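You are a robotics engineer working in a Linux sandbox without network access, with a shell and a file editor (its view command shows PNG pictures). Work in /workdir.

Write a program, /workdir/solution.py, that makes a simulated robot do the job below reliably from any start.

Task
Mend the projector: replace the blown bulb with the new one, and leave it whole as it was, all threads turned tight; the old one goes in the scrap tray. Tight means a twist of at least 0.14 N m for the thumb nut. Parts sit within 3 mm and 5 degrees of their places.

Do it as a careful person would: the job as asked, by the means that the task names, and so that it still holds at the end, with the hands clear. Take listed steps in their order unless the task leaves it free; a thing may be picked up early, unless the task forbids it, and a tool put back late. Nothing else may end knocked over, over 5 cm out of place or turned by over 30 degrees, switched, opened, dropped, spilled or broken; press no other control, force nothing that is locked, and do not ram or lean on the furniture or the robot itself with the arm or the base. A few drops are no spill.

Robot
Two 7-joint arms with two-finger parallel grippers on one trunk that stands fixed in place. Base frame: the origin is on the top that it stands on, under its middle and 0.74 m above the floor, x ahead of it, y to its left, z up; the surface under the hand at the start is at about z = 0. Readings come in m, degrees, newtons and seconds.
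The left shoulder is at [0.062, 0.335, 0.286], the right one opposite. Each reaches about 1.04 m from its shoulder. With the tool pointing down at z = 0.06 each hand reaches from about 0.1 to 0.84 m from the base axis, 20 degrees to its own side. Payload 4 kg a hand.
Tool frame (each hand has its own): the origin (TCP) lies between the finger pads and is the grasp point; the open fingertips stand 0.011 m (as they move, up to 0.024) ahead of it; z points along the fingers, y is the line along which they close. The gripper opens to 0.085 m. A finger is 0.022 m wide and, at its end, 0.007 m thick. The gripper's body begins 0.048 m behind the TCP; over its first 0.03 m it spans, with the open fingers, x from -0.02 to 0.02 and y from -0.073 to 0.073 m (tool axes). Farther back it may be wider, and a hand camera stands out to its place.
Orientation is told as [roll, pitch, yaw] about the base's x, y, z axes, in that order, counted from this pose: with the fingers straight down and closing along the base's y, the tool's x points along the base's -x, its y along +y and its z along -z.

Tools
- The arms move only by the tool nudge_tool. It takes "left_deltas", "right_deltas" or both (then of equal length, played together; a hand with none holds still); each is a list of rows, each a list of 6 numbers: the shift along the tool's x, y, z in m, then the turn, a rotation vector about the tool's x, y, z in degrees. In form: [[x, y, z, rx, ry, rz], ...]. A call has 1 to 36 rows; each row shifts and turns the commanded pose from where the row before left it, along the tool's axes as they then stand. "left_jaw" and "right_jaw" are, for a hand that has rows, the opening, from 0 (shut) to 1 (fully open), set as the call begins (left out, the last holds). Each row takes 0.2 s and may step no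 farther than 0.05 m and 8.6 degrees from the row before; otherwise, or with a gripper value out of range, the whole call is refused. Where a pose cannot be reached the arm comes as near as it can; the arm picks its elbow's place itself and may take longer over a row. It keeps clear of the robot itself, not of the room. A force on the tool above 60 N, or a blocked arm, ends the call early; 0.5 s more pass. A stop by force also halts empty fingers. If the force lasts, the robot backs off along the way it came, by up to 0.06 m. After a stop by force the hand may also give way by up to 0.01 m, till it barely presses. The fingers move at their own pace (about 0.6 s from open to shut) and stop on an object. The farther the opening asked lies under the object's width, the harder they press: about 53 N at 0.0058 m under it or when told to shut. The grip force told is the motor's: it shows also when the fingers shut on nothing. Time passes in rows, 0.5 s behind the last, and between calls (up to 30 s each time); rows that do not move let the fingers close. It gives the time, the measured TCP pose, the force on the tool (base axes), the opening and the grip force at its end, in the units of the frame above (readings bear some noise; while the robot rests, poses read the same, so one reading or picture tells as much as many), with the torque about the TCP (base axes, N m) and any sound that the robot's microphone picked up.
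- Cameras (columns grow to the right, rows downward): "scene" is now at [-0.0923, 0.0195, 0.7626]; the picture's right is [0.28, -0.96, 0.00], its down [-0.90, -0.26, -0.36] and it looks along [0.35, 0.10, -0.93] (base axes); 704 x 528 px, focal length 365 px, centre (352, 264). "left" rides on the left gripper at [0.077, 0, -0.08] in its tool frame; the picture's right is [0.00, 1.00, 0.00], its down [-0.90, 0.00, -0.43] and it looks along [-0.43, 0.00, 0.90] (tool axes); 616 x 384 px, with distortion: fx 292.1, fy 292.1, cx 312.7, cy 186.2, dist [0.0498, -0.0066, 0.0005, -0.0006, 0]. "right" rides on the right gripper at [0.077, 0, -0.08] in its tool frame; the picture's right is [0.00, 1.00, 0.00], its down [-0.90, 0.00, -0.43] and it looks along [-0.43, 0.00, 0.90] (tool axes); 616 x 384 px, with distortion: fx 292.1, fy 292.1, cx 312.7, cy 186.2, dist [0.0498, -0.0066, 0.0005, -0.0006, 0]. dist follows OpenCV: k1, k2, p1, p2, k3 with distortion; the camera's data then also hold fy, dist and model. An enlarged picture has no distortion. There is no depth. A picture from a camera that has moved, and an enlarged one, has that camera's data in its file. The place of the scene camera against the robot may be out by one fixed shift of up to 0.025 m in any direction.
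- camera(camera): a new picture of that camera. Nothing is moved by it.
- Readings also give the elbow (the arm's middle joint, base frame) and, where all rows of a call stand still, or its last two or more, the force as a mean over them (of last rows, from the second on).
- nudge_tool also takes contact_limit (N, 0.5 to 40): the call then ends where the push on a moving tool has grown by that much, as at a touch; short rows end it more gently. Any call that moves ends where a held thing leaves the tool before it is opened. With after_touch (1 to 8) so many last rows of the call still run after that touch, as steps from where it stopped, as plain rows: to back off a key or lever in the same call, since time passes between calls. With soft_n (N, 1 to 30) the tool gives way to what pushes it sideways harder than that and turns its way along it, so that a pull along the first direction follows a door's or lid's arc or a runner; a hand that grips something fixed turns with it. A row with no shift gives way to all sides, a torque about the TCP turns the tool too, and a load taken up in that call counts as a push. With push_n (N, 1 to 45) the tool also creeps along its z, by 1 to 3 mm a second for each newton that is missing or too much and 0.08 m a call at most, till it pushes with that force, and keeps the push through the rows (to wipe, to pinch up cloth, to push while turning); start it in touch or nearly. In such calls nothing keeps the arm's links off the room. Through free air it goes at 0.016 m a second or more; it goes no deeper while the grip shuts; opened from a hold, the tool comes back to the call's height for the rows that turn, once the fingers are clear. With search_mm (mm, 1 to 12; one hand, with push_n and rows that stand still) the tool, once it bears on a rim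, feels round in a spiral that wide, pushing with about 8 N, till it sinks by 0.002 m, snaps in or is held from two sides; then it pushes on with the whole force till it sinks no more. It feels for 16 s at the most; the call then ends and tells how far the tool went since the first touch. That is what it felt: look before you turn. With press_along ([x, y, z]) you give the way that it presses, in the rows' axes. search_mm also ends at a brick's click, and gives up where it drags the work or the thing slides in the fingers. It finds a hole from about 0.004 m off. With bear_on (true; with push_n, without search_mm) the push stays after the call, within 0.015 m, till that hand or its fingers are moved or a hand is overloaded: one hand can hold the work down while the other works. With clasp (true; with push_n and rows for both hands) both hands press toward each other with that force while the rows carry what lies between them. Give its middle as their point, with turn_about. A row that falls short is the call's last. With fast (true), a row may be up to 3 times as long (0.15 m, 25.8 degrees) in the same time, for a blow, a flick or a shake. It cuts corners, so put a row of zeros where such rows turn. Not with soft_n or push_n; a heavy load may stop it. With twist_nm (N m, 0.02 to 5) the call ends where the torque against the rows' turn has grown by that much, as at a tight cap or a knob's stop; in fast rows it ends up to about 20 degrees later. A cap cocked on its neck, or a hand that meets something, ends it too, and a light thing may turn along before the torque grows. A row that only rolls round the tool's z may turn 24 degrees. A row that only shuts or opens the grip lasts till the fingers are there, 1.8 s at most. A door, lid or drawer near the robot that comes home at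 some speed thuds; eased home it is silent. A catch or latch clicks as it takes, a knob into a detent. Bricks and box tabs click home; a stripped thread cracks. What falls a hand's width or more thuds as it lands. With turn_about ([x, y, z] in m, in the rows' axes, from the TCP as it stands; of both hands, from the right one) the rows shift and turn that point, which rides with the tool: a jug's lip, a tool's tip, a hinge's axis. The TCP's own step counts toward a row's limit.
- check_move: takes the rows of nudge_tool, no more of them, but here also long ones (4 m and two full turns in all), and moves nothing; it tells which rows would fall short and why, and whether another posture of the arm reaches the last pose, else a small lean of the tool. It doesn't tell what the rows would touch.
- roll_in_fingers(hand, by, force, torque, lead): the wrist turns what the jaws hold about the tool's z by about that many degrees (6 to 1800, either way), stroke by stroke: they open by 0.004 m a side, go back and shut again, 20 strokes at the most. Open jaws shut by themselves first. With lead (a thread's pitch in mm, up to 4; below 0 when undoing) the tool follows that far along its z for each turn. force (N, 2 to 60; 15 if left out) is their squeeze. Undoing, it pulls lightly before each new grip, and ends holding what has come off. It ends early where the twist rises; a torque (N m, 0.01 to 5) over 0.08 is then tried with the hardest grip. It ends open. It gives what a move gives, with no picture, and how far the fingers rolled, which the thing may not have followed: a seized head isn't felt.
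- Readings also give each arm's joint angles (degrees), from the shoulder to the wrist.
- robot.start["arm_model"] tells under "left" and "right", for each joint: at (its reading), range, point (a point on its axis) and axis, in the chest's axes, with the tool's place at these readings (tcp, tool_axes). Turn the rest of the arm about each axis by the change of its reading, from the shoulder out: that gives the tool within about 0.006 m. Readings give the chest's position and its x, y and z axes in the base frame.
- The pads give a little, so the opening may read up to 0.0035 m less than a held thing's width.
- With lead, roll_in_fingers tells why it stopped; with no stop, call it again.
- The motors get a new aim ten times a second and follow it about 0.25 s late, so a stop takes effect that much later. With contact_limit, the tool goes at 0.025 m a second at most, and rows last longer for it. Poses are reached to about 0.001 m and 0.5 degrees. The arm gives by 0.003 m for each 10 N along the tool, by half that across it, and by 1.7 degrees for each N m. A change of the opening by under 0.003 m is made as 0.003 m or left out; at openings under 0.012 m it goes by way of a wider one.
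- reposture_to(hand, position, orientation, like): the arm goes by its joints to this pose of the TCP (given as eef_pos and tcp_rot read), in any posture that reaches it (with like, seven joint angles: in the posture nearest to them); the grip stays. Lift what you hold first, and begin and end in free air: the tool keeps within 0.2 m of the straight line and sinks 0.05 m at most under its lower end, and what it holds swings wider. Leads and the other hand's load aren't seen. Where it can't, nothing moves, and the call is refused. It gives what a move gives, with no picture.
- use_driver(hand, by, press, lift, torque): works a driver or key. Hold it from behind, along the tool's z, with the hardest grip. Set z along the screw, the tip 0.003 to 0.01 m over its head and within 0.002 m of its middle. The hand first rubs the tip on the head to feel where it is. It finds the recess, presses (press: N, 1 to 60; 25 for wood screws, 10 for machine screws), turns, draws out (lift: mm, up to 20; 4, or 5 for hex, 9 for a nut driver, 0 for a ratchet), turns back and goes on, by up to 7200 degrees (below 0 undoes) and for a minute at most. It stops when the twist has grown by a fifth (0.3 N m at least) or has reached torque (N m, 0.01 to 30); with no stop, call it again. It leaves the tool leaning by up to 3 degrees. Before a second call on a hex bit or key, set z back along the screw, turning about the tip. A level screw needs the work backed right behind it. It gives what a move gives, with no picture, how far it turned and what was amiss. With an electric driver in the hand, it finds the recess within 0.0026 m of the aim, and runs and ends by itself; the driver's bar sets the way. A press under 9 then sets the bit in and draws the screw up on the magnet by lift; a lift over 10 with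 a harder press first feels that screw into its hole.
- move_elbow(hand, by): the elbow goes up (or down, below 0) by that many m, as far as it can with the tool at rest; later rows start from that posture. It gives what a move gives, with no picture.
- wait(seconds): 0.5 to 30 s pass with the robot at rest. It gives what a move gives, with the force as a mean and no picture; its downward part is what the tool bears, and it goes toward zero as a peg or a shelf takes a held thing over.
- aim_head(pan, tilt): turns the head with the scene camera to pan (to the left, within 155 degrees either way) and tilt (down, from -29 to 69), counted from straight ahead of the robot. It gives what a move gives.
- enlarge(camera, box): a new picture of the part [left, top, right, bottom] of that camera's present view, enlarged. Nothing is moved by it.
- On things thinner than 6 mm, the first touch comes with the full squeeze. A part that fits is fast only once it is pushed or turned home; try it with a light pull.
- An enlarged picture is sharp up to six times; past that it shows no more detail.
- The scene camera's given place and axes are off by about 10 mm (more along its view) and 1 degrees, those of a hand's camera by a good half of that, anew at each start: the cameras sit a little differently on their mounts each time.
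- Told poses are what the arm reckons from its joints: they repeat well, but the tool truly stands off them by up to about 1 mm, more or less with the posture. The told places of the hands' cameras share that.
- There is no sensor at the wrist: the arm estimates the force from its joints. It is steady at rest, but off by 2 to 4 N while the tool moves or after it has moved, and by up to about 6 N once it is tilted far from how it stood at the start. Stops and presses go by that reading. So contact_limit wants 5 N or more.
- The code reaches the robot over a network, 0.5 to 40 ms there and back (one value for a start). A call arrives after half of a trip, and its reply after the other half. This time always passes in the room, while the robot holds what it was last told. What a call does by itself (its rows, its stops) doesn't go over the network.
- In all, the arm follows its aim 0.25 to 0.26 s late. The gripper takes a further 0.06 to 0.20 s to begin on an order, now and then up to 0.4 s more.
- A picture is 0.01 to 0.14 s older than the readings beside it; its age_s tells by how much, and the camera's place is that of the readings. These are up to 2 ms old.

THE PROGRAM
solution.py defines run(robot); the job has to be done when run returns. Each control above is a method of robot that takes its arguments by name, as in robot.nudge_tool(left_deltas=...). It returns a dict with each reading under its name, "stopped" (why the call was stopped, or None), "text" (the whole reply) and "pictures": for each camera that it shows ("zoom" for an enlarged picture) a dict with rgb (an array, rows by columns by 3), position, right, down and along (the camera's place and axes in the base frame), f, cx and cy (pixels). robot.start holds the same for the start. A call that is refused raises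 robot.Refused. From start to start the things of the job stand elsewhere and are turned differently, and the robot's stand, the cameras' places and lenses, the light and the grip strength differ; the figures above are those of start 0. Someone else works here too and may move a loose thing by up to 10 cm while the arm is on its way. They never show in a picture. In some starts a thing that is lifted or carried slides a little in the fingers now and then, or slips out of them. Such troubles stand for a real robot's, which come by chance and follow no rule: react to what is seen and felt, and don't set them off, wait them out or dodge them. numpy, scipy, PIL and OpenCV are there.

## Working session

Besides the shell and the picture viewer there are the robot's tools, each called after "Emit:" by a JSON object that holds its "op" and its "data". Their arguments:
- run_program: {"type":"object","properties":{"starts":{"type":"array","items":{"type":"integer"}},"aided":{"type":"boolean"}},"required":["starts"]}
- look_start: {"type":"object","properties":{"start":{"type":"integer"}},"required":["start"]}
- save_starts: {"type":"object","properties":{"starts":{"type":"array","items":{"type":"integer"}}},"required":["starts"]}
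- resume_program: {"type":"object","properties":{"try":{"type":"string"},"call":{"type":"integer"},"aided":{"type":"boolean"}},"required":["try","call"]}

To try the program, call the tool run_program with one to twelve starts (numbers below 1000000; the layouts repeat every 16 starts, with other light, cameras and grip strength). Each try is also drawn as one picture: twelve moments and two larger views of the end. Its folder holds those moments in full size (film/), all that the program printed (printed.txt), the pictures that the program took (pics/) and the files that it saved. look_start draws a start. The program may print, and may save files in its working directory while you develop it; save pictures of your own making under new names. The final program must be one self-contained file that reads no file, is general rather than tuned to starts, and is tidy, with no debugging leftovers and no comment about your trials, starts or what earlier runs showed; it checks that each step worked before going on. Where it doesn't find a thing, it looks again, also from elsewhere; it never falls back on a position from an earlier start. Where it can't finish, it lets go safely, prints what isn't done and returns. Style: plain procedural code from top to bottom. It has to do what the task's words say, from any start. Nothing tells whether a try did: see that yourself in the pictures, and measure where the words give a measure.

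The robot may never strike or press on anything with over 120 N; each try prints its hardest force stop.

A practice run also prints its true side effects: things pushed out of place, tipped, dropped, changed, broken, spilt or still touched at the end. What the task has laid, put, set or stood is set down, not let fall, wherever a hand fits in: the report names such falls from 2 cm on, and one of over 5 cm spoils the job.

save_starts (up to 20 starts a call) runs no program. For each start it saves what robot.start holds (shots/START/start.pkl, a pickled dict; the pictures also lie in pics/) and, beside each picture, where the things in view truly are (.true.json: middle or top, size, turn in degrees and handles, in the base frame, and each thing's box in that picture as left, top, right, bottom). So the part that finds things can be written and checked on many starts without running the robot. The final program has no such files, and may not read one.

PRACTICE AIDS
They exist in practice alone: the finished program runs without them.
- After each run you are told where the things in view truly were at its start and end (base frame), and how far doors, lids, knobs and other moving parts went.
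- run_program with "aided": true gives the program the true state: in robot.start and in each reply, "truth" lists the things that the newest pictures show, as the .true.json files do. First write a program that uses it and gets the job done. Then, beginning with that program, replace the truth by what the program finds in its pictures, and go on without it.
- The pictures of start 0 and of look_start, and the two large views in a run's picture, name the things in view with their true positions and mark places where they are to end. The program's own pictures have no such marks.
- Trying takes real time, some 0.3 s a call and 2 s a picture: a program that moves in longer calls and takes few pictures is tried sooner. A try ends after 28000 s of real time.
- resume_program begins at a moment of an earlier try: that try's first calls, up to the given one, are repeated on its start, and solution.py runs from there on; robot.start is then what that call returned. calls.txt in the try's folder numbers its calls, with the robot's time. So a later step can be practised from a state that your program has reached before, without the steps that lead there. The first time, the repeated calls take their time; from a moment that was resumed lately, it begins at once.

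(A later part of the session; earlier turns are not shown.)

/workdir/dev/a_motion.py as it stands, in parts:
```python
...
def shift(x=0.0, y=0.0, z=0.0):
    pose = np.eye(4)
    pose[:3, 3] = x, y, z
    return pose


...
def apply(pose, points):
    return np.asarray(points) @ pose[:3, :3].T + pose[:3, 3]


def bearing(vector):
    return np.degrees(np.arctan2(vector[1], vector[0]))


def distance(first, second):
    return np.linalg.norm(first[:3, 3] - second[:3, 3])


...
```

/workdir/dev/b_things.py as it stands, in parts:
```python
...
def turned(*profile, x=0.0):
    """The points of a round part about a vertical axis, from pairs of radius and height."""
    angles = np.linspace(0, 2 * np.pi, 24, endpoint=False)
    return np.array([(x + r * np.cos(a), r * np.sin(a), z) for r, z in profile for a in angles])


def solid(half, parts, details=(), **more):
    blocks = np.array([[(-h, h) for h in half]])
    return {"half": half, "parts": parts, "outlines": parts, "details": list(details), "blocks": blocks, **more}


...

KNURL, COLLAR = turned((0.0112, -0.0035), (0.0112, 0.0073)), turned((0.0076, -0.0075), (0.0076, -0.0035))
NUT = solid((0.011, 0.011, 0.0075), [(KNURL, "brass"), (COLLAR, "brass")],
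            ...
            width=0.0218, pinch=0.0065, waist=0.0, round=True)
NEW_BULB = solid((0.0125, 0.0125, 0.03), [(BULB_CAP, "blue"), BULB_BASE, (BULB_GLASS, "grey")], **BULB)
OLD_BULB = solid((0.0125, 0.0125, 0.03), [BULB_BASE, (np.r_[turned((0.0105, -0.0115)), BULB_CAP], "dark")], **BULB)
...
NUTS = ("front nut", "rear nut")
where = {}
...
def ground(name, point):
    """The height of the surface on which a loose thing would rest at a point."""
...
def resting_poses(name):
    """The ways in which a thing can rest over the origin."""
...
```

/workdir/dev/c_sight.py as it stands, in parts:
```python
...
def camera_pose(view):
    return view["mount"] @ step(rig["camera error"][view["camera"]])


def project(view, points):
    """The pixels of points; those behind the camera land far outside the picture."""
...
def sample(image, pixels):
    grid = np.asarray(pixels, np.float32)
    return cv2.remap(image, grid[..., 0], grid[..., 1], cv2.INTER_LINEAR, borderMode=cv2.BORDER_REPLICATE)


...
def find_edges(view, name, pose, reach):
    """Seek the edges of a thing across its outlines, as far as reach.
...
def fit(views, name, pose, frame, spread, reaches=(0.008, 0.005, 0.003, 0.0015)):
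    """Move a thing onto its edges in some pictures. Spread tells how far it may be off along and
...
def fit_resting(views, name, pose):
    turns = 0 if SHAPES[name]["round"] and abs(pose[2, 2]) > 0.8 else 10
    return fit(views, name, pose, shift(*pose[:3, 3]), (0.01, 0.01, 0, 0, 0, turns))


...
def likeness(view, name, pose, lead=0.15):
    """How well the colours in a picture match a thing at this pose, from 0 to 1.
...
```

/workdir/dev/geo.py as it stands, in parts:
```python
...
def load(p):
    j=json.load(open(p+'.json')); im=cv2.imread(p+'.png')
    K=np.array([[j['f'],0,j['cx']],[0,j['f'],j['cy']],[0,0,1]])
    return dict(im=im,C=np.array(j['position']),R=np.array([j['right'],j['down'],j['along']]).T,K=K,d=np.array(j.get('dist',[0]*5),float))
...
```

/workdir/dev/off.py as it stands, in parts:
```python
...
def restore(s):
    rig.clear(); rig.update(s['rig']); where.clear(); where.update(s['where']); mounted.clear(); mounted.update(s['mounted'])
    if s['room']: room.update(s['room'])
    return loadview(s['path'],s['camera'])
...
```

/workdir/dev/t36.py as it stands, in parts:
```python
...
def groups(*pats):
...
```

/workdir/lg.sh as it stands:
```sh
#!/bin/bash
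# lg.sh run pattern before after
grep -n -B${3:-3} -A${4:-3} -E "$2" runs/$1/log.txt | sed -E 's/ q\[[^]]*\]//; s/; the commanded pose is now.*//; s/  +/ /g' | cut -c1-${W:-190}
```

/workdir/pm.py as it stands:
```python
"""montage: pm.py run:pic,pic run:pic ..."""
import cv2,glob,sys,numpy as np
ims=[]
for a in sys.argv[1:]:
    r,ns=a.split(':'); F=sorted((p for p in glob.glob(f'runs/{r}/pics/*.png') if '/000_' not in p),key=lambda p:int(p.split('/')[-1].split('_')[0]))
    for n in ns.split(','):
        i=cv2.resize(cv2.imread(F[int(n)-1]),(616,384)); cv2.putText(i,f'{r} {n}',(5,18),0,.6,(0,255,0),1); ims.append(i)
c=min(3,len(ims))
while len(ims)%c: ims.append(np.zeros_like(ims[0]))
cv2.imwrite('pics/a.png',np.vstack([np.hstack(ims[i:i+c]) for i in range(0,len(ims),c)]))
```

View /workdir/pics/a.png

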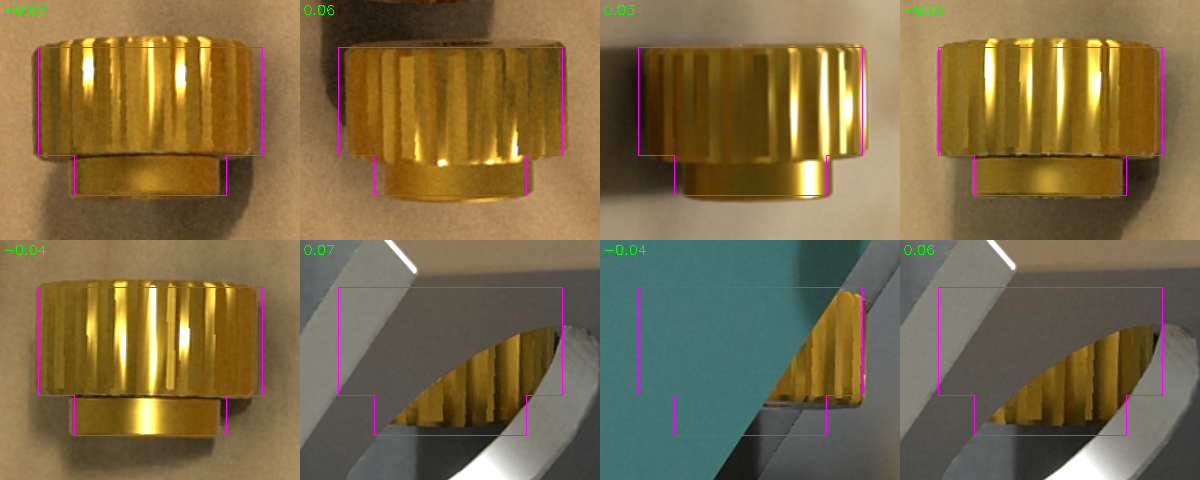

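```bash
cd /workdir && python - <<'E'
s=open('dev/b_things.py').read()
old=s[s.index("KNURL, COLLAR ="):s.index("NEW_BULB =")]
new='''KNURL = turned((0.0103, -0.0035), (0.011, -0.0028), (0.011, 0.0068), (0.0103, 0.0075))
COLLAR = turned((0.0074, -0.0075), (0.0074, -0.0035))
NUT = solid((0.011, 0.011, 0.0075), [(KNURL, "brass"), (COLLAR, "brass")],
            [(turned((0.0036, z)), "dark") for z in (0.0074, -0.0074)], outlines=[(np.r_[KNURL, COLLAR], "brass")],
            width=0.0218, pinch=0.0065, waist=0.0, round=True)
'''
open('dev/b_things.py','w').write(s.replace(old,new))
E
cat > dev/t39.py <<'E'
exec(open('/workdir/dev/t36.py').read().split("if __name__")[0])
def bore(view,pose):
    eye=(np.linalg.inv(pose)@camera_pose(view))[:3,3]
    if abs(eye[2])<0.35*np.linalg.norm(eye): return 0.0
    z=0.0075*np.sign(eye[2]); a,b=(sample(view['light'],project(view,apply(pose,turned((r,z))))[None])[0] for r in (0.0027,0.0047))
    return np.clip(b-a,-0.2,0.4).mean()-0.1
out=[]
for run,name,z,t in groups('021'):
    if name=='hood' or not t or int(run[9:])%2!=int(sys.argv[1]): continue
    V=[restore(s) for s in z]; P=where[name][:3,3]; R=[]
    for rest in resting_poses(name):
        p=fit_resting(V,name,shift(*P[:2],ground(name,P))@rest); row=[]
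        for v in V:
            fr=camera_pose(v).copy(); fr[:3,3]=p[:3,3]
            q=fit([v],name,p,fr,(.002,.002,0,0,0,0),(.002,.001))
            row.append((likeness(v,name,q),len(find_edges(v,name,q,0.0005)),bore(v,q),distance(p,q)))
        R.append((np.degrees(np.arccos(p[2,2])),bearing(p[:3,2]),np.array(row)))
    out.append((run,z[0]['n'],t,R))
pickle.dump(out,open('/tmp/t39_%s.pkl'%sys.argv[1],'wb'))
E
export OMP_NUM_THREADS=1; time (python dev/t39.py 0 & python dev/t39.py 1; wait)
cat > /tmp/e.py <<'E'
import pickle,numpy as np
D=pickle.load(open('/tmp/t39_0.pkl','rb'))+pickle.load(open('/tmp/t39_1.pkl','rb'))
for nm,f in [('L',lambda r:r[:,0].mean()),('LE',lambda r:r[:,0].mean()*r[:,1].sum()/400),('L+B',lambda r:(r[:,0]*(1+.5*r[:,2])).mean()),('L+B1',lambda r:(r[:,0]*(1+r[:,2])).mean()),('L2B',lambda r:(r[:,0]**2*(1+r[:,2])).mean()),('L2BE',lambda r:(r[:,0]**2*(1+r[:,2])*r[:,1]/100).mean())]:
    M=[]
    for run,n,t,R in D:
        good=max(f(r) for a,b,r in R if abs(a-t['tilt'])<5); bad=max(f(r) for a,b,r in R if abs(a-t['tilt'])>5); M.append((round(float(good/bad),2),run[9:],n,int(t['tilt'])))
    M.sort(); print(nm,'median',M[len(M)//2][0],M[:7])
E
python /tmp/e.py
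```

```text
L median 1.06 [(0.53, '87', 205, 0), (0.7, '90', 205, 0), (0.74, '90', 385, 0), (0.74, '90', 398, 0), (0.78, '90', 218, 0), (0.98, '81', 120, 0), (1.0, '88', 232, 0)]
LE median 1.8 [(0.13, '87', 205, 0), (0.51, '90', 205, 0), (0.54, '90', 398, 0), (0.55, '90', 385, 0), (0.67, '90', 218, 0), (1.25, '81', 120, 0), (1.41, '90', 143, 90)]
L+B median 1.18 [(0.52, '87', 205, 0), (0.68, '90', 205, 0), (0.7, '90', 398, 0), (0.71, '90', 385, 0), (0.75, '90', 218, 0), (1.01, '81', 120, 0), (1.05, '90', 143, 90)]
L+B1 median 1.26 [(0.51, '87', 205, 0), (0.65, '90', 205, 0), (0.66, '90', 398, 0), (0.68, '90', 385, 0), (0.72, '90', 218, 0), (1.02, '81', 120, 0), (1.08, '90', 143, 90)]
L2B median 1.42 [(0.27, '87', 205, 0), (0.5, '90', 205, 0), (0.5, '90', 398, 0), (0.51, '90', 385, 0), (0.58, '90', 218, 0), (1.03, '81', 120, 0), (1.13, '90', 143, 90)]
L2BE median 2.38 [(0.07, '87', 205, 0), (0.34, '90', 398, 0), (0.38, '90', 205, 0), (0.4, '90', 385, 0), (0.47, '90', 218, 0), (1.44, '81', 120, 0), (1.64, '90', 143, 90)]
real	3m44.044s
user	5m47.815s
sys	0m0.594s
```

```bash
cd /workdir && cat > /tmp/t.py <<'E'
exec(open('/workdir/dev/t36.py').read().split("if __name__")[0])
for run,name,z,t in groups('021_start87','021_start90'):
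    if name!='hood' and (z[0]['n'] in (205,218,385,398) or not t):
        w=z[0]['where']; print(run,z[0]['n'],name,w[name][:3,3].round(3),'z%.2f'%w[name][2,2],t and t['centre'],[(k,w[k][:3,3].round(3).tolist()) for k in NUTS if k!=name and k in w])
E
python /tmp/t.py; W=150 ./lg.sh 021_start87 "pic 20[345] " 2 2 | grep -v travel | head -14; python pm.py 021_start87:202,203,205 021_start90:203,205,218
```

```text
021_start87 176 front nut [ 0.267 -0.356  0.015] z0.71 None [('rear nut', [0.361, 0.072, 0.008])]
021_start87 190 front nut [ 0.266 -0.357  0.015] z0.71 None [('rear nut', [0.361, 0.072, 0.008])]
021_start87 205 front nut [0.352 0.065 0.011] z0.71 [0.359, 0.071, 0.008] [('rear nut', [0.361, 0.072, 0.008])]
021_start87 218 front nut [0.329 0.191 0.011] z0.00 [0.325, 0.19, 0.01] [('rear nut', [0.361, 0.072, 0.008])]
021_start90 168 front nut [0.223 0.177 0.159] z0.71 None [('rear nut', [0.361, 0.189, 0.008])]
021_start90 205 front nut [0.382 0.194 0.007] z-1.00 [0.359, 0.189, 0.008] [('rear nut', [0.361, 0.189, 0.008])]
021_start90 218 front nut [0.382 0.194 0.007] z-1.00 [0.359, 0.189, 0.008] [('rear nut', [0.361, 0.189, 0.008])]
021_start90 273 front nut [ 0.548 -0.283  0.011] z0.00 None [('rear nut', [0.361, 0.189, 0.008])]
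021_start90 280 front nut [ 0.547 -0.282  0.011] z0.00 None [('rear nut', [0.361, 0.189, 0.008])]
021_start90 316 front nut [0.273 0.051 0.011] z0.00 None [('rear nut', [0.361, 0.189, 0.008])]
021_start90 351 front nut [0.273 0.05  0.011] z0.00 None [('rear nut', [0.361, 0.189, 0.008])]
021_start90 385 front nut [0.382 0.194 0.007] z-1.00 [0.359, 0.189, 0.008] [('rear nut', [0.361, 0.189, 0.008])]
021_start90 398 front nut [0.382 0.194 0.007] z-1.00 [0.359, 0.189, 0.008] [('rear nut', [0.361, 0.189, 0.008])]
983- seek front nut scene None
984- pic 202 camera left clear_away>find>viewpoints>look
985: pic 203 enlarge left clear_away>find>seek>look_closer
986- seek front nut left [0.352 0.065 0.011]
987- TRUE seek front nut true-mine mm [ 6.6 5.8 -2.7] yaw 33.0 tilt 0 mine yaw -111 tilt 45
--
991: pic 204 camera right clear_away>find>examine>examine>look
992: pic 205 enlarge right clear_away>find>examine>examine>look_closer
```

View /workdir/pics/a.png

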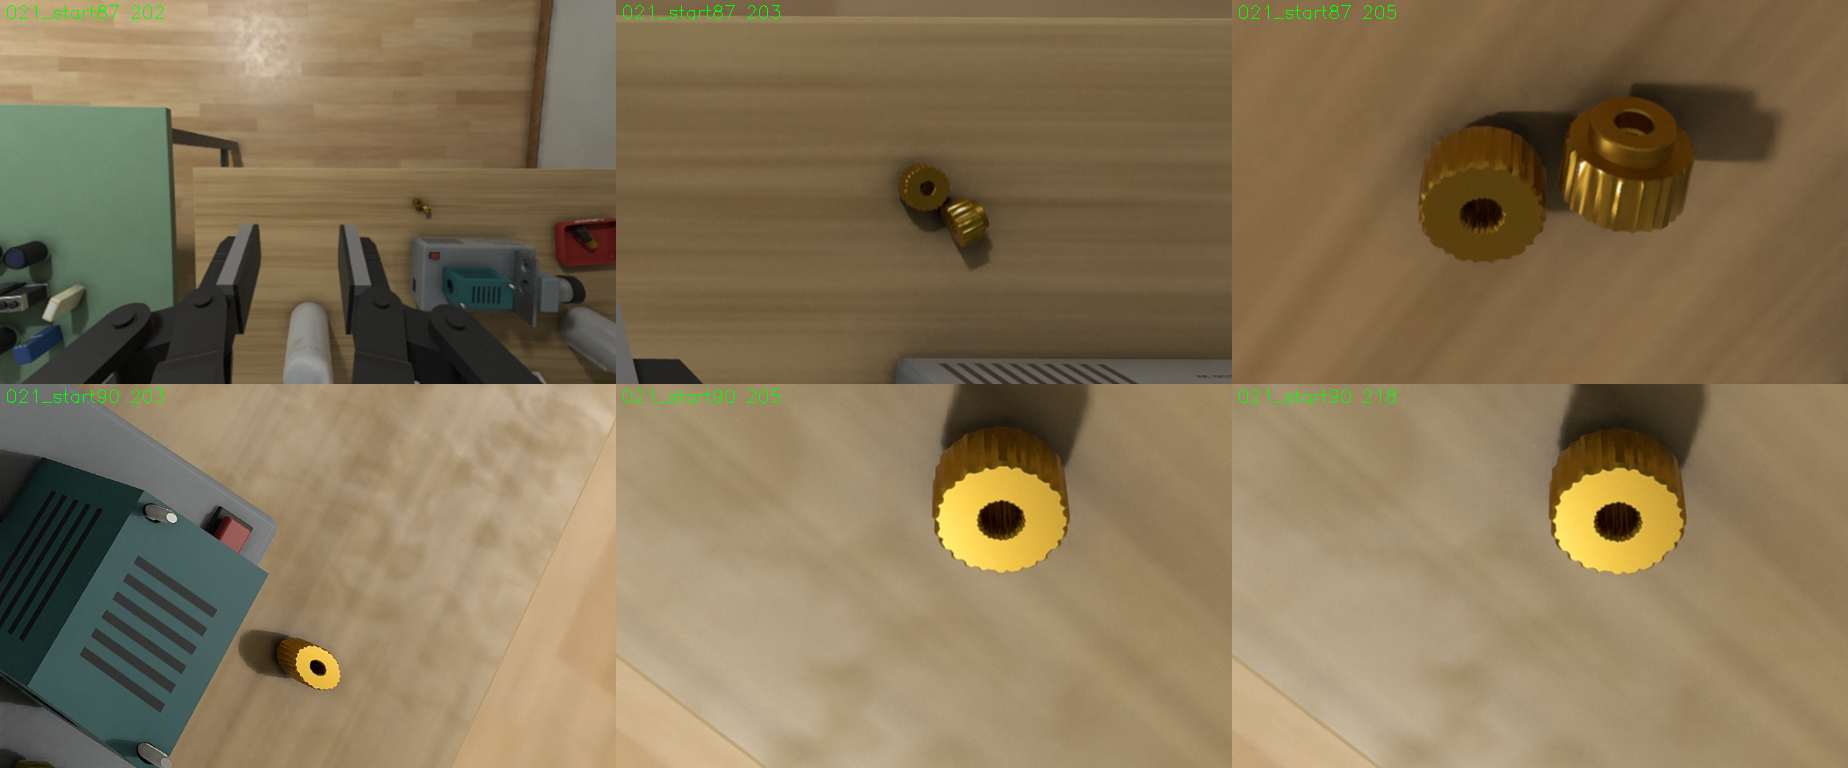

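```bash
cd /workdir && python dev/t36.py hood "t['tilt']==180 or k in (1,3,8,9,12,16,30,32,33)"
```

```text
53
```

View /workdir/pics/a.png

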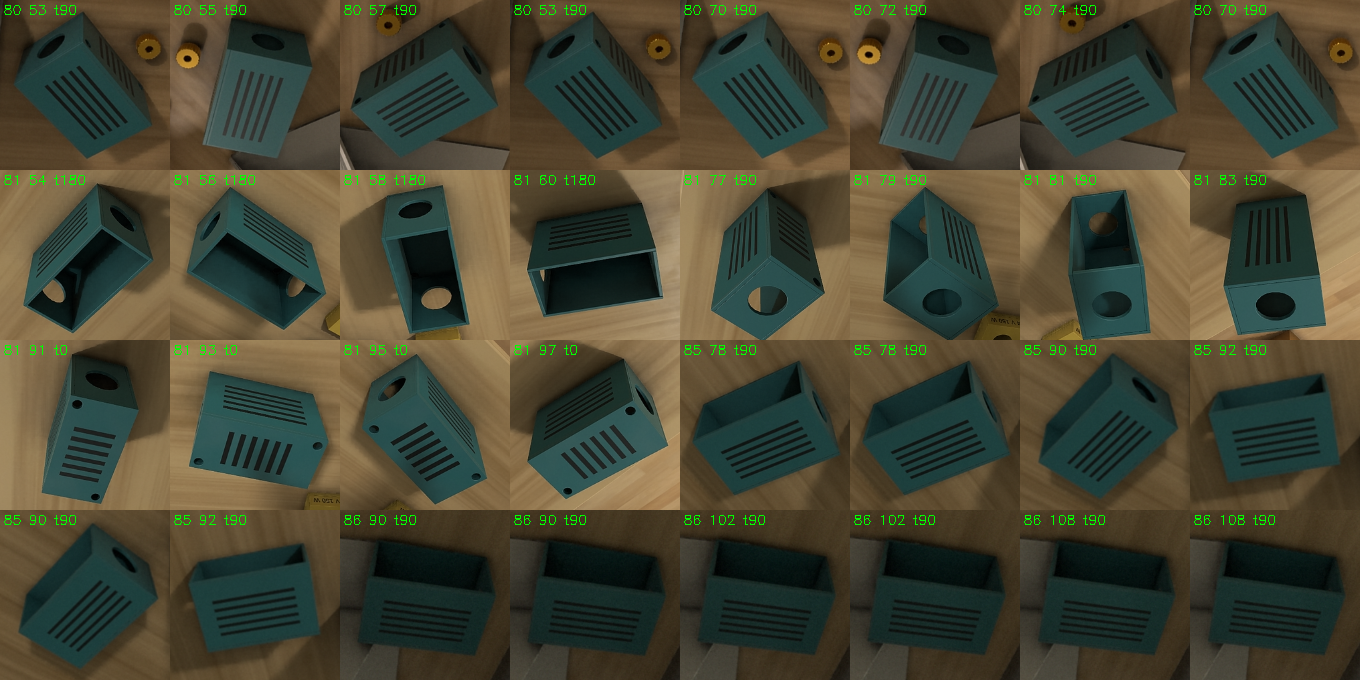

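```bash
cd /workdir && ls && wc -l dev/*.py | tail -60 && cat mk.sh
```

```text
dev
dev_bak1
dev_bak2
dev_bak3
lg.sh
log.txt
mk.sh
mont.py
pics
pl.sh
pm.py
runs
shots
snaps.pkl
solution.py
start0
tw.py
    44 dev/e3.py
    46 dev/e4.py
    16 dev/e5.py
    32 dev/e6.py
    60 dev/e7.py
    21 dev/e8.py
   688 dev/e_job.py
    16 dev/geo.py
    26 dev/kin0.py
    49 dev/lib0.py
    38 dev/lib1.py
     5 dev/m1.py
    63 dev/off.py
    14 dev/t1.py
    25 dev/t10.py
    28 dev/t11.py
    15 dev/t12.py
    12 dev/t13.py
    19 dev/t14.py
    15 dev/t15.py
    28 dev/t16.py
    14 dev/t17.py
    21 dev/t18.py
     7 dev/t19.py
    53 dev/t2.py
    16 dev/t20.py
    14 dev/t21.py
    20 dev/t22.py
    15 dev/t23.py
    35 dev/t24.py
    14 dev/t25.py
    16 dev/t26.py
    15 dev/t27.py
    18 dev/t28.py
    20 dev/t29.py
    29 dev/t3.py
    23 dev/t30.py
    18 dev/t31.py
    53 dev/t32.py
    13 dev/t33.py
    31 dev/t34.py
    10 dev/t35.py
    24 dev/t36.py
    14 dev/t37.py
    18 dev/t38.py
    19 dev/t39.py
    17 dev/t4.py
    17 dev/t5.py
    22 dev/t6.py
    11 dev/t7.py
    14 dev/t8.py
    59 dev/t9.py
    18 dev/t_fk.py
    13 dev/t_ik.py
    47 dev/x_collect.py
    25 dev/x_collect2.py
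    34 dev/x_nut.py
    33 dev/z_drop.py
    75 dev/z_hook.py
  3478 total
#!/bin/bash
cd /workdir/dev
if [ "$1" = final ]; then cat a_motion.py b_things.py c_sight.py d_plan.py e_job.py > ../solution.py; else cat a_motion.py b_things.py c_sight.py d_plan.py e_job.py z_hook.py > ../solution.py; fi
cd ..; python -c "import solution" && python -m pyflakes solution.py 2>/dev/null; wc -l solution.py
```

```bash
cd /workdir && cat dev/a_motion.py dev/b_things.py
```

```text
"""Mend the projector: nuts off, hood off, old bulb to the tray, new bulb in, hood on, nuts tight.

Lengths are in m, angles in degrees, and poses are 4 x 4 matrices in the base frame.
A step that goes wrong raises RuntimeError; it is then begun again from a fresh look.
"""
import heapq
import itertools

import cv2
import numpy as np
from scipy.optimize import least_squares
from scipy.spatial.distance import cdist
from scipy.spatial.transform import Rotation

# ----------------------------------------------------------------------------- poses

FINGERS_DOWN = np.diag([1.0, -1.0, -1.0, 1.0])
HALF_TURN = np.diag([-1.0, -1.0, 1.0, 1.0])


def shift(x=0.0, y=0.0, z=0.0):
    pose = np.eye(4)
    pose[:3, 3] = x, y, z
    return pose


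def turn(axis, degrees):
    i, j = {"x": (1, 2), "y": (2, 0), "z": (0, 1)}[axis]
    cos, sin = np.cos(np.radians(degrees)), np.sin(np.radians(degrees))
    pose = np.eye(4)
    pose[i, i], pose[i, j], pose[j, i], pose[j, j] = cos, -sin, sin, cos
    return pose


def step(row):
    """The pose change of a row: a shift, then a rotation vector."""
    pose = shift(*row[:3])
    pose[:3, :3] = cv2.Rodrigues(np.radians(np.array(row[3:], float)))[0]
    return pose


def row_between(first, second):
    change = np.linalg.inv(first) @ second
    return np.r_[change[:3, 3], Rotation.from_matrix(change[:3, :3]).as_rotvec(degrees=True)]


def apply(pose, points):
    return np.asarray(points) @ pose[:3, :3].T + pose[:3, 3]


def bearing(vector):
    return np.degrees(np.arctan2(vector[1], vector[0]))


def distance(first, second):
    return np.linalg.norm(first[:3, 3] - second[:3, 3])


def raised(pose, height):
    return shift(z=height) @ pose


def tool_pose(point, heading, lean=0.0):
    """Fingers down at a point, the camera toward the heading; a lean above 0 lowers the camera."""
    return shift(*point) @ turn("z", heading) @ turn("y", lean) @ FINGERS_DOWN


# ----------------------------------------------------------------------------- the arms

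SIDE = {"left": 1, "right": -1}
UPPER_ARM, FOREARM, WRIST_TO_TCP = 0.421, 0.3145, 0.3095
JOINT_LIMITS = np.array([170, 120, 170, 142, 170, 113, 170])
FULL_OPENING = 0.085

rig = {}


def shoulder(hand):
    return np.array([0.06, 0.33 * SIDE[hand], 0.286])


def other(hand):
    return "left" if hand == "right" else "right"


def outward(hand, point):
    """The heading at which the last joint is in the middle of its range."""
    return bearing(np.asarray(point)[:2] - shoulder(hand)[:2])


def links(hand, joints):
    """Elbow, wrist and tool pose at these joint angles."""
    side = SIDE[hand]
    elbow = (shift(*shoulder(hand)) @ turn("z", -side * joints[0]) @ turn("y", joints[1])
             @ shift(z=UPPER_ARM))
    wrist = elbow @ turn("z", side * joints[2]) @ turn("y", joints[3]) @ shift(z=FOREARM)
    tool = (wrist @ turn("z", side * joints[4]) @ turn("y", joints[5]) @ turn("z", side * joints[6])
            @ shift(z=WRIST_TO_TCP) @ HALF_TURN)
    return elbow[:3, 3], wrist[:3, 3], tool


def posture(hand, pose, like=np.zeros(7)):
    """Joint angles for a tool pose with the elbow straight up, or None if it is out of reach."""
    span = pose[:3, 3] - WRIST_TO_TCP * pose[:3, 2] - shoulder(hand)
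    length = np.linalg.norm(span)
    if not 0.2 < length < UPPER_ARM + FOREARM - 0.015 or np.hypot(span[0], span[1]) < 0.1:
        return None
    bend = np.arccos((length ** 2 - UPPER_ARM ** 2 - FOREARM ** 2) / (2 * UPPER_ARM * FOREARM))
    tip = np.arccos(span[2] / length) - np.arcsin(FOREARM * np.sin(bend) / length)
    swing, tip, bend = bearing(span), np.degrees(tip), np.degrees(bend)
    hand_turn = (turn("z", swing) @ turn("y", tip + bend)).T @ pose @ HALF_TURN
    options = []
    for flip in (0, 180):
        roll = (bearing(hand_turn[:3, 2]) + flip + 180) % 360 - 180
        rest = turn("z", -roll) @ hand_turn
        pitch = np.degrees(np.arctan2(rest[0, 2], rest[2, 2]))
        spin = bearing((turn("y", -pitch) @ rest)[:3, 0])
        side = SIDE[hand]
        joints = np.array([-side * swing, tip, 0, bend, side * roll, pitch, side * spin])
        if abs(swing) < 125 and (np.abs(joints) < JOINT_LIMITS).all():
            options.append(joints)
    return min(options, key=lambda q: abs(q[4]) + 0.5 * abs(q[4] - like[4]), default=None)


def fingertip(width):
    """How far the fingertips stand ahead of the TCP at this opening."""
    return np.sqrt(0.0572 ** 2 - (width / 2 - 0.005) ** 2) - 0.0328


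def finger_balls(width):
    """Balls (x, y, z, radius) in the tool frame that cover both fingers."""
    pad, tip = width / 2, fingertip(width)
    quarter = [(0.0075, pad + 0.0035, tip - 0.0035, 0.005), (0.0075, pad + 0.0035, tip - 0.012, 0.005),
               (0.0075, pad + 0.005, tip - 0.022, 0.007), (0.0065, pad + 0.01, tip - 0.036, 0.011),
               (0.0065, pad + 0.0255, tip - 0.051, 0.011), (0.013, pad + 0.006, tip - 0.048, 0.011),
               (0.005, pad / 2 + 0.04, -0.056, 0.016), (0.004, 0.054, -0.078, 0.02)]
    return np.array([(a * x, b * y, z, r) for x, y, z, r in quarter for a in (1, -1) for b in (1, -1)])


HAND_BALLS = np.array([
    (0, 0.02, -0.073, 0.029), (0, -0.02, -0.073, 0.029), (0, 0, -0.11, 0.048), (0, 0, -0.15, 0.052),
    (-0.04, 0, -0.107, 0.033), (0.072, 0.01, -0.092, 0.031), (0.072, -0.01, -0.092, 0.031),
    (0.048, 0.025, -0.175, 0.036), (0.048, -0.025, -0.175, 0.036), (0, 0, -0.2, 0.058),
    (0, 0, -0.25, 0.06), (0, 0, -0.31, 0.068)])
MAST_BALLS = np.array([(-0.01 - 0.105 * t, 0, 0.13 + 0.47 * t, 0.03) for t in np.linspace(-0.1, 1.1, 20)]
                      + [(-0.11, 0, 0.76, 0.1)])


def placed(pose, balls):
    return np.c_[apply(pose, balls[:, :3]), balls[:, 3]]


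def rod(start, end, radius, count):
    return np.c_[np.linspace(start, end, count), np.full(count, radius)]


def column_balls(hand):
    return rod(shoulder(hand) * [1, 1, 0], shoulder(hand), 0.048, 13)


def arm_balls(hand, joints):
    elbow, wrist, _ = links(hand, joints)
    return np.r_[rod(shoulder(hand), elbow, 0.068, 8), rod(elbow, wrist, 0.064, 6)]


def robot_balls(hand):
    """Balls that cover one whole arm as it stands."""
    gripper = np.r_[HAND_BALLS, finger_balls(reading(hand, "gripper_width"))]
    return np.r_[column_balls(hand), arm_balls(hand, reading(hand, "joint angles")),
                 placed(measured(hand), gripper)]


# ----------------------------------------------------------------------------- commands


def command(name, **arguments):
    reply = getattr(rig["robot"], name)(**arguments)
    if "clock" in reply:
        rig["now"] = reply
    return reply


def reading(hand, name):
    return np.array(rig["now"][hand + "_" + name])


def measured(hand):
    pose = shift(*reading(hand, "eef_pos"))
    angles = Rotation.from_euler("xyz", reading(hand, "tcp_rot"), degrees=True)
    pose[:3, :3] = angles.as_matrix() @ np.diag([-1.0, 1.0, -1.0])
    return pose


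def aim(hand):
    """The pose that the hand was last told to take."""
    return rig["aim"][hand]


def rows_through(hand, poses):
    """Rows from the present aim through these poses, as finely rounded as the robot takes them."""
    rows, at = [], aim(hand)
    for pose in poses:
        row = row_between(at, pose)
        rows.append(np.r_[row[:3].round(4), row[3:].round(1)].tolist())
        at = at @ step(rows[-1])
    return rows, at


def stopped_as_asked(hand, reply):
    """True for a stop by a touch that was asked for; any other stop is a trouble."""
    why = reply["stopped"] or ("out of reach" if "out of reach" in reply["text"] else None)
    if why:
        rig["aim"][hand] = measured(hand)
        if "asked" not in why:
            raise RuntimeError("the %s hand stopped: %s" % (hand, why))
    return bool(why)


def play(hand, poses, width=None, **limits):
    """Move through the poses, a row each. Returns whether one of the limits ended the move."""
    for first in range(0, len(poses), 36):
        rows, end = rows_through(hand, poses[first:first + 36])
        arguments = {hand + "_deltas": rows, **limits}
        if width is not None:
            arguments[hand + "_jaw"] = float(np.clip(width / FULL_OPENING, 0, 1))
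        reply = command("nudge_tool", **arguments)
        rig["aim"][hand] = end
        if stopped_as_asked(hand, reply):
            return True
    return False


def line(first, second, stride=0.03, sweep=8.0):
    row = row_between(first, second)
    count = int(np.ceil(max(1, np.linalg.norm(row[:3]) / stride, np.linalg.norm(row[3:]) / sweep)))
    return [first @ step(row * (i + 1) / count) for i in range(count)]


def move(hand, pose, width=None, stride=0.03, **limits):
    return play(hand, line(aim(hand), pose, stride), width, **limits)


def set_jaws(hand, width):
    play(hand, [aim(hand)], width)
    return float(reading(hand, "gripper_width"))


def spin(hand, degrees, advance=0.0, width=None, per_row=12.0, **limits):
    """Turn about the tool's z while advancing along it; the jaws are set before the turn."""
    count = int(np.ceil(abs(degrees) / per_row))
    parts = np.arange(0 if width is not None else 1, count + 1) / count
    poses = [aim(hand) @ shift(z=advance * part) @ turn("z", degrees * part) for part in parts]
    return play(hand, poses, width, **limits)


def reposture(hand, pose, joints):
    angles = Rotation.from_matrix(pose[:3, :3] @ np.diag([-1.0, 1.0, -1.0])).as_euler("xyz", degrees=True)
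    reply = command("reposture_to", hand=hand, position=pose[:3, 3].round(4).tolist(),
                    orientation=angles.round(2).tolist(), like=joints.round(1).tolist())
    rig["aim"][hand] = pose
    stopped_as_asked(hand, reply)


# ----------------------------------------------------------------------------- the things
# A shape has a frame at its middle, z along its axis (the projector's is on the table under the
# hood, x toward the lens). Its "parts" are convex coloured pieces to find it by, "outlines" and
# "details" serve to fit it, and "blocks" are the boxes that the robot has to keep clear of.


def box(x, y, z):
    return np.array(list(itertools.product(x, y, z)), float)


def turned(*profile, x=0.0):
    """The points of a round part about a vertical axis, from pairs of radius and height."""
    angles = np.linspace(0, 2 * np.pi, 24, endpoint=False)
    return np.array([(x + r * np.cos(a), r * np.sin(a), z) for r, z in profile for a in angles])


def solid(half, parts, details=(), **more):
    blocks = np.array([[(-h, h) for h in half]])
    return {"half": half, "parts": parts, "outlines": parts, "details": list(details), "blocks": blocks, **more}


DECK, HOOD_TOP, POST_TOP, SOCKET_TOP, TRAY_FLOOR = 0.078, 0.148, 0.159, 0.092, 0.004
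PITCH, THREAD = 0.001, 0.006
BULB_BASE = (turned((0.0097, -0.03), (0.0097, -0.0115)), "brass")
BULB_GLASS = turned((0.0105, -0.0115), (0.0125, -0.007), (0.0125, 0.0205))
BULB_CAP = turned((0.0125, 0.0205), (0.0122, 0.0235), (0.009, 0.0275), (0.003, 0.03))
BULB = {"width": 0.025, "pinch": 0.011, "waist": 0.007, "round": True}
TRAY_OUTLINE = np.concatenate([turned((0.011, 0.014), (0.006, -0.014)) + corner
                               for corner in box((-0.054, 0.054), (-0.039, 0.039), (0,))])

KNURL = turned((0.0103, -0.0035), (0.011, -0.0028), (0.011, 0.0068), (0.0103, 0.0075))
COLLAR = turned((0.0074, -0.0075), (0.0074, -0.0035))
NUT = solid((0.011, 0.011, 0.0075), [(KNURL, "brass"), (COLLAR, "brass")],
            [(turned((0.0036, z)), "dark") for z in (0.0074, -0.0074)], outlines=[(np.r_[KNURL, COLLAR], "brass")],
            width=0.0218, pinch=0.0065, waist=0.0, round=True)
NEW_BULB = solid((0.0125, 0.0125, 0.03), [(BULB_CAP, "blue"), BULB_BASE, (BULB_GLASS, "grey")], **BULB)
OLD_BULB = solid((0.0125, 0.0125, 0.03), [BULB_BASE, (np.r_[turned((0.0105, -0.0115)), BULB_CAP], "dark")], **BULB)
HOOD = solid((0.052, 0.027, 0.035), [(box((-0.052, 0.052), (-0.027, 0.027), (-0.035, 0.035)), "teal")],
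             [(box((x - 0.0017, x + 0.0017), (-0.0164, 0.0164), (0.0354,)), "slot")
              for x in 0.0015 + 0.0097 * np.arange(-2.5, 3)],
             width=0.054, pinch=0.013, round=False)
HOLDER = solid((0.025, 0.025, 0.009), [(box((-0.025, 0.025), (-0.025, 0.025), (-0.009, 0.009)), "brass")],
               round=False)
TRAY = solid((0.065, 0.05, 0.014), [(TRAY_OUTLINE, "red")], round=False, blocks=np.array([
    [(-0.065, -0.057), (-0.05, 0.05), (-0.014, 0.014)], [(0.057, 0.065), (-0.05, 0.05), (-0.014, 0.014)],
    [(-0.065, 0.065), (-0.05, -0.042), (-0.014, 0.014)], [(-0.065, 0.065), (0.042, 0.05), (-0.014, 0.014)],
    [(-0.065, 0.065), (-0.05, 0.05), (-0.014, TRAY_FLOOR - 0.014)]]))
CASE = [(box((-0.0812, -0.0628), (0.0478, 0.0606), (0.080, 0.083)), "red"),
        (box((-0.094, 0.141), (-0.074, 0.074), (0, DECK - 0.001)), "grey")]
PROJECTOR = {
    "parts": CASE, "outlines": CASE, "details": [], "round": False,
    "blocks": np.array([
        [(-0.095, 0.142), (-0.075, 0.075), (0, DECK)], [(0.1, 0.108), (-0.07, 0.07), (0, 0.137)],
        [(0.108, 0.193), (-0.036, 0.036), (0.07, 0.146)], [(-0.084, -0.06), (0.046, 0.062), (0, 0.088)],
        [(0.0425, 0.0475), (0.0175, 0.0225), (0, POST_TOP)],
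        [(-0.0475, -0.0425), (-0.0225, -0.0175), (0, POST_TOP)],
        [(0.019, 0.027), (-0.017, 0.017), (0, 0.13)], [(-0.04, -0.03), (-0.017, 0.017), (0, 0.13)]])}
SOCKET_RING = (turned((0.0158, DECK), (0.0158, SOCKET_TOP - 0.001), x=-0.008), "light")
MAST_BLOCKS = np.array([[(-0.055, 0.055), (-0.055, 0.055), (0, 0.06)], [(-0.1, 0.072), (-0.03, 0.03), (0, 0.115)]])

SHAPES = {"projector": PROJECTOR, "hood": HOOD, "front nut": NUT, "rear nut": NUT, "old bulb": OLD_BULB,
          "new bulb": NEW_BULB, "tray": TRAY, "holder": HOLDER}
HOMES = {"hood": shift(0, 0, 0.113), "front nut": shift(0.0452, 0.0201, 0.1555),
         "rear nut": shift(-0.0452, -0.0201, 0.1555), "old bulb": shift(-0.008, 0, 0.108),
         "new bulb": shift(-0.008, 0, 0.108)}
NUTS = ("front nut", "rear nut")

where = {}
mounted = set()


def home(name):
    return where["projector"] @ HOMES[name]


def upright(pose):
    return pose[2, 2] > 0.8


def hull_points(name):
    return np.concatenate([points for points, _ in SHAPES[name]["parts"]])


def pieces(name, kind):
    """The parts, outlines or details of a thing; the projector's take in what is mounted on it in sight."""
    own = list(SHAPES[name][kind])
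    if name == "projector":
        riders = [rider for rider in ("hood",) + NUTS if rider in mounted]
        own = [(apply(HOMES[rider], points), colour)
               for rider in riders for points, colour in SHAPES[rider][kind]] + own
        if kind == "details" and "hood" not in mounted:
            own.append(SOCKET_RING)
    return own


def within(name, point, half_x, half_y, middle=0.0):
    if name not in where:
        return False
    x, y, _ = apply(np.linalg.inv(where[name]), point)
    return abs(x - middle) < half_x and abs(y) < half_y


def ground(name, point):
    """The height of the surface on which a loose thing would rest at a point."""
    if name in ("projector", "tray", "holder"):
        return 0.0
    if name != "hood" and within("hood", point, 0.052, 0.027):
        return where["hood"][2, 3] + HOOD["half"][2]
    if within("projector", point, 0.118, 0.075, 0.0235):
        return DECK
    return TRAY_FLOOR if within("tray", point, 0.06, 0.045) else 0.0


def grounded(name, attitude):
    """A thing turned in this way, with its middle over the origin and its lowest point on the table."""
    return shift(z=-apply(attitude, hull_points(name))[:, 2].min()) @ attitude


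def resting_poses(name):
    """The ways in which a thing can rest over the origin."""
    shape = SHAPES[name]
    if shape["round"]:
        steep, slant = ((0, 180), (45, 90)) if shape is NUT else ((0,), (90,))
        attitudes = ([turn("y", tilt) for tilt in steep]
                     + [turn("z", yaw) @ turn("y", tilt) for tilt in slant for yaw in range(0, 360, 20)])
    elif shape is HOOD:
        attitudes = [turn("z", yaw) @ turn(axis, tilt) for yaw in range(0, 360, 15)
                     for axis, tilt in (("y", 0), ("y", 90), ("y", 180), ("x", 90))]
    else:
        attitudes = [turn("z", yaw) for yaw in (range(0, 360, 10) if shape is PROJECTOR else range(0, 180, 15))]
    return [grounded(name, attitude) for attitude in attitudes]
```

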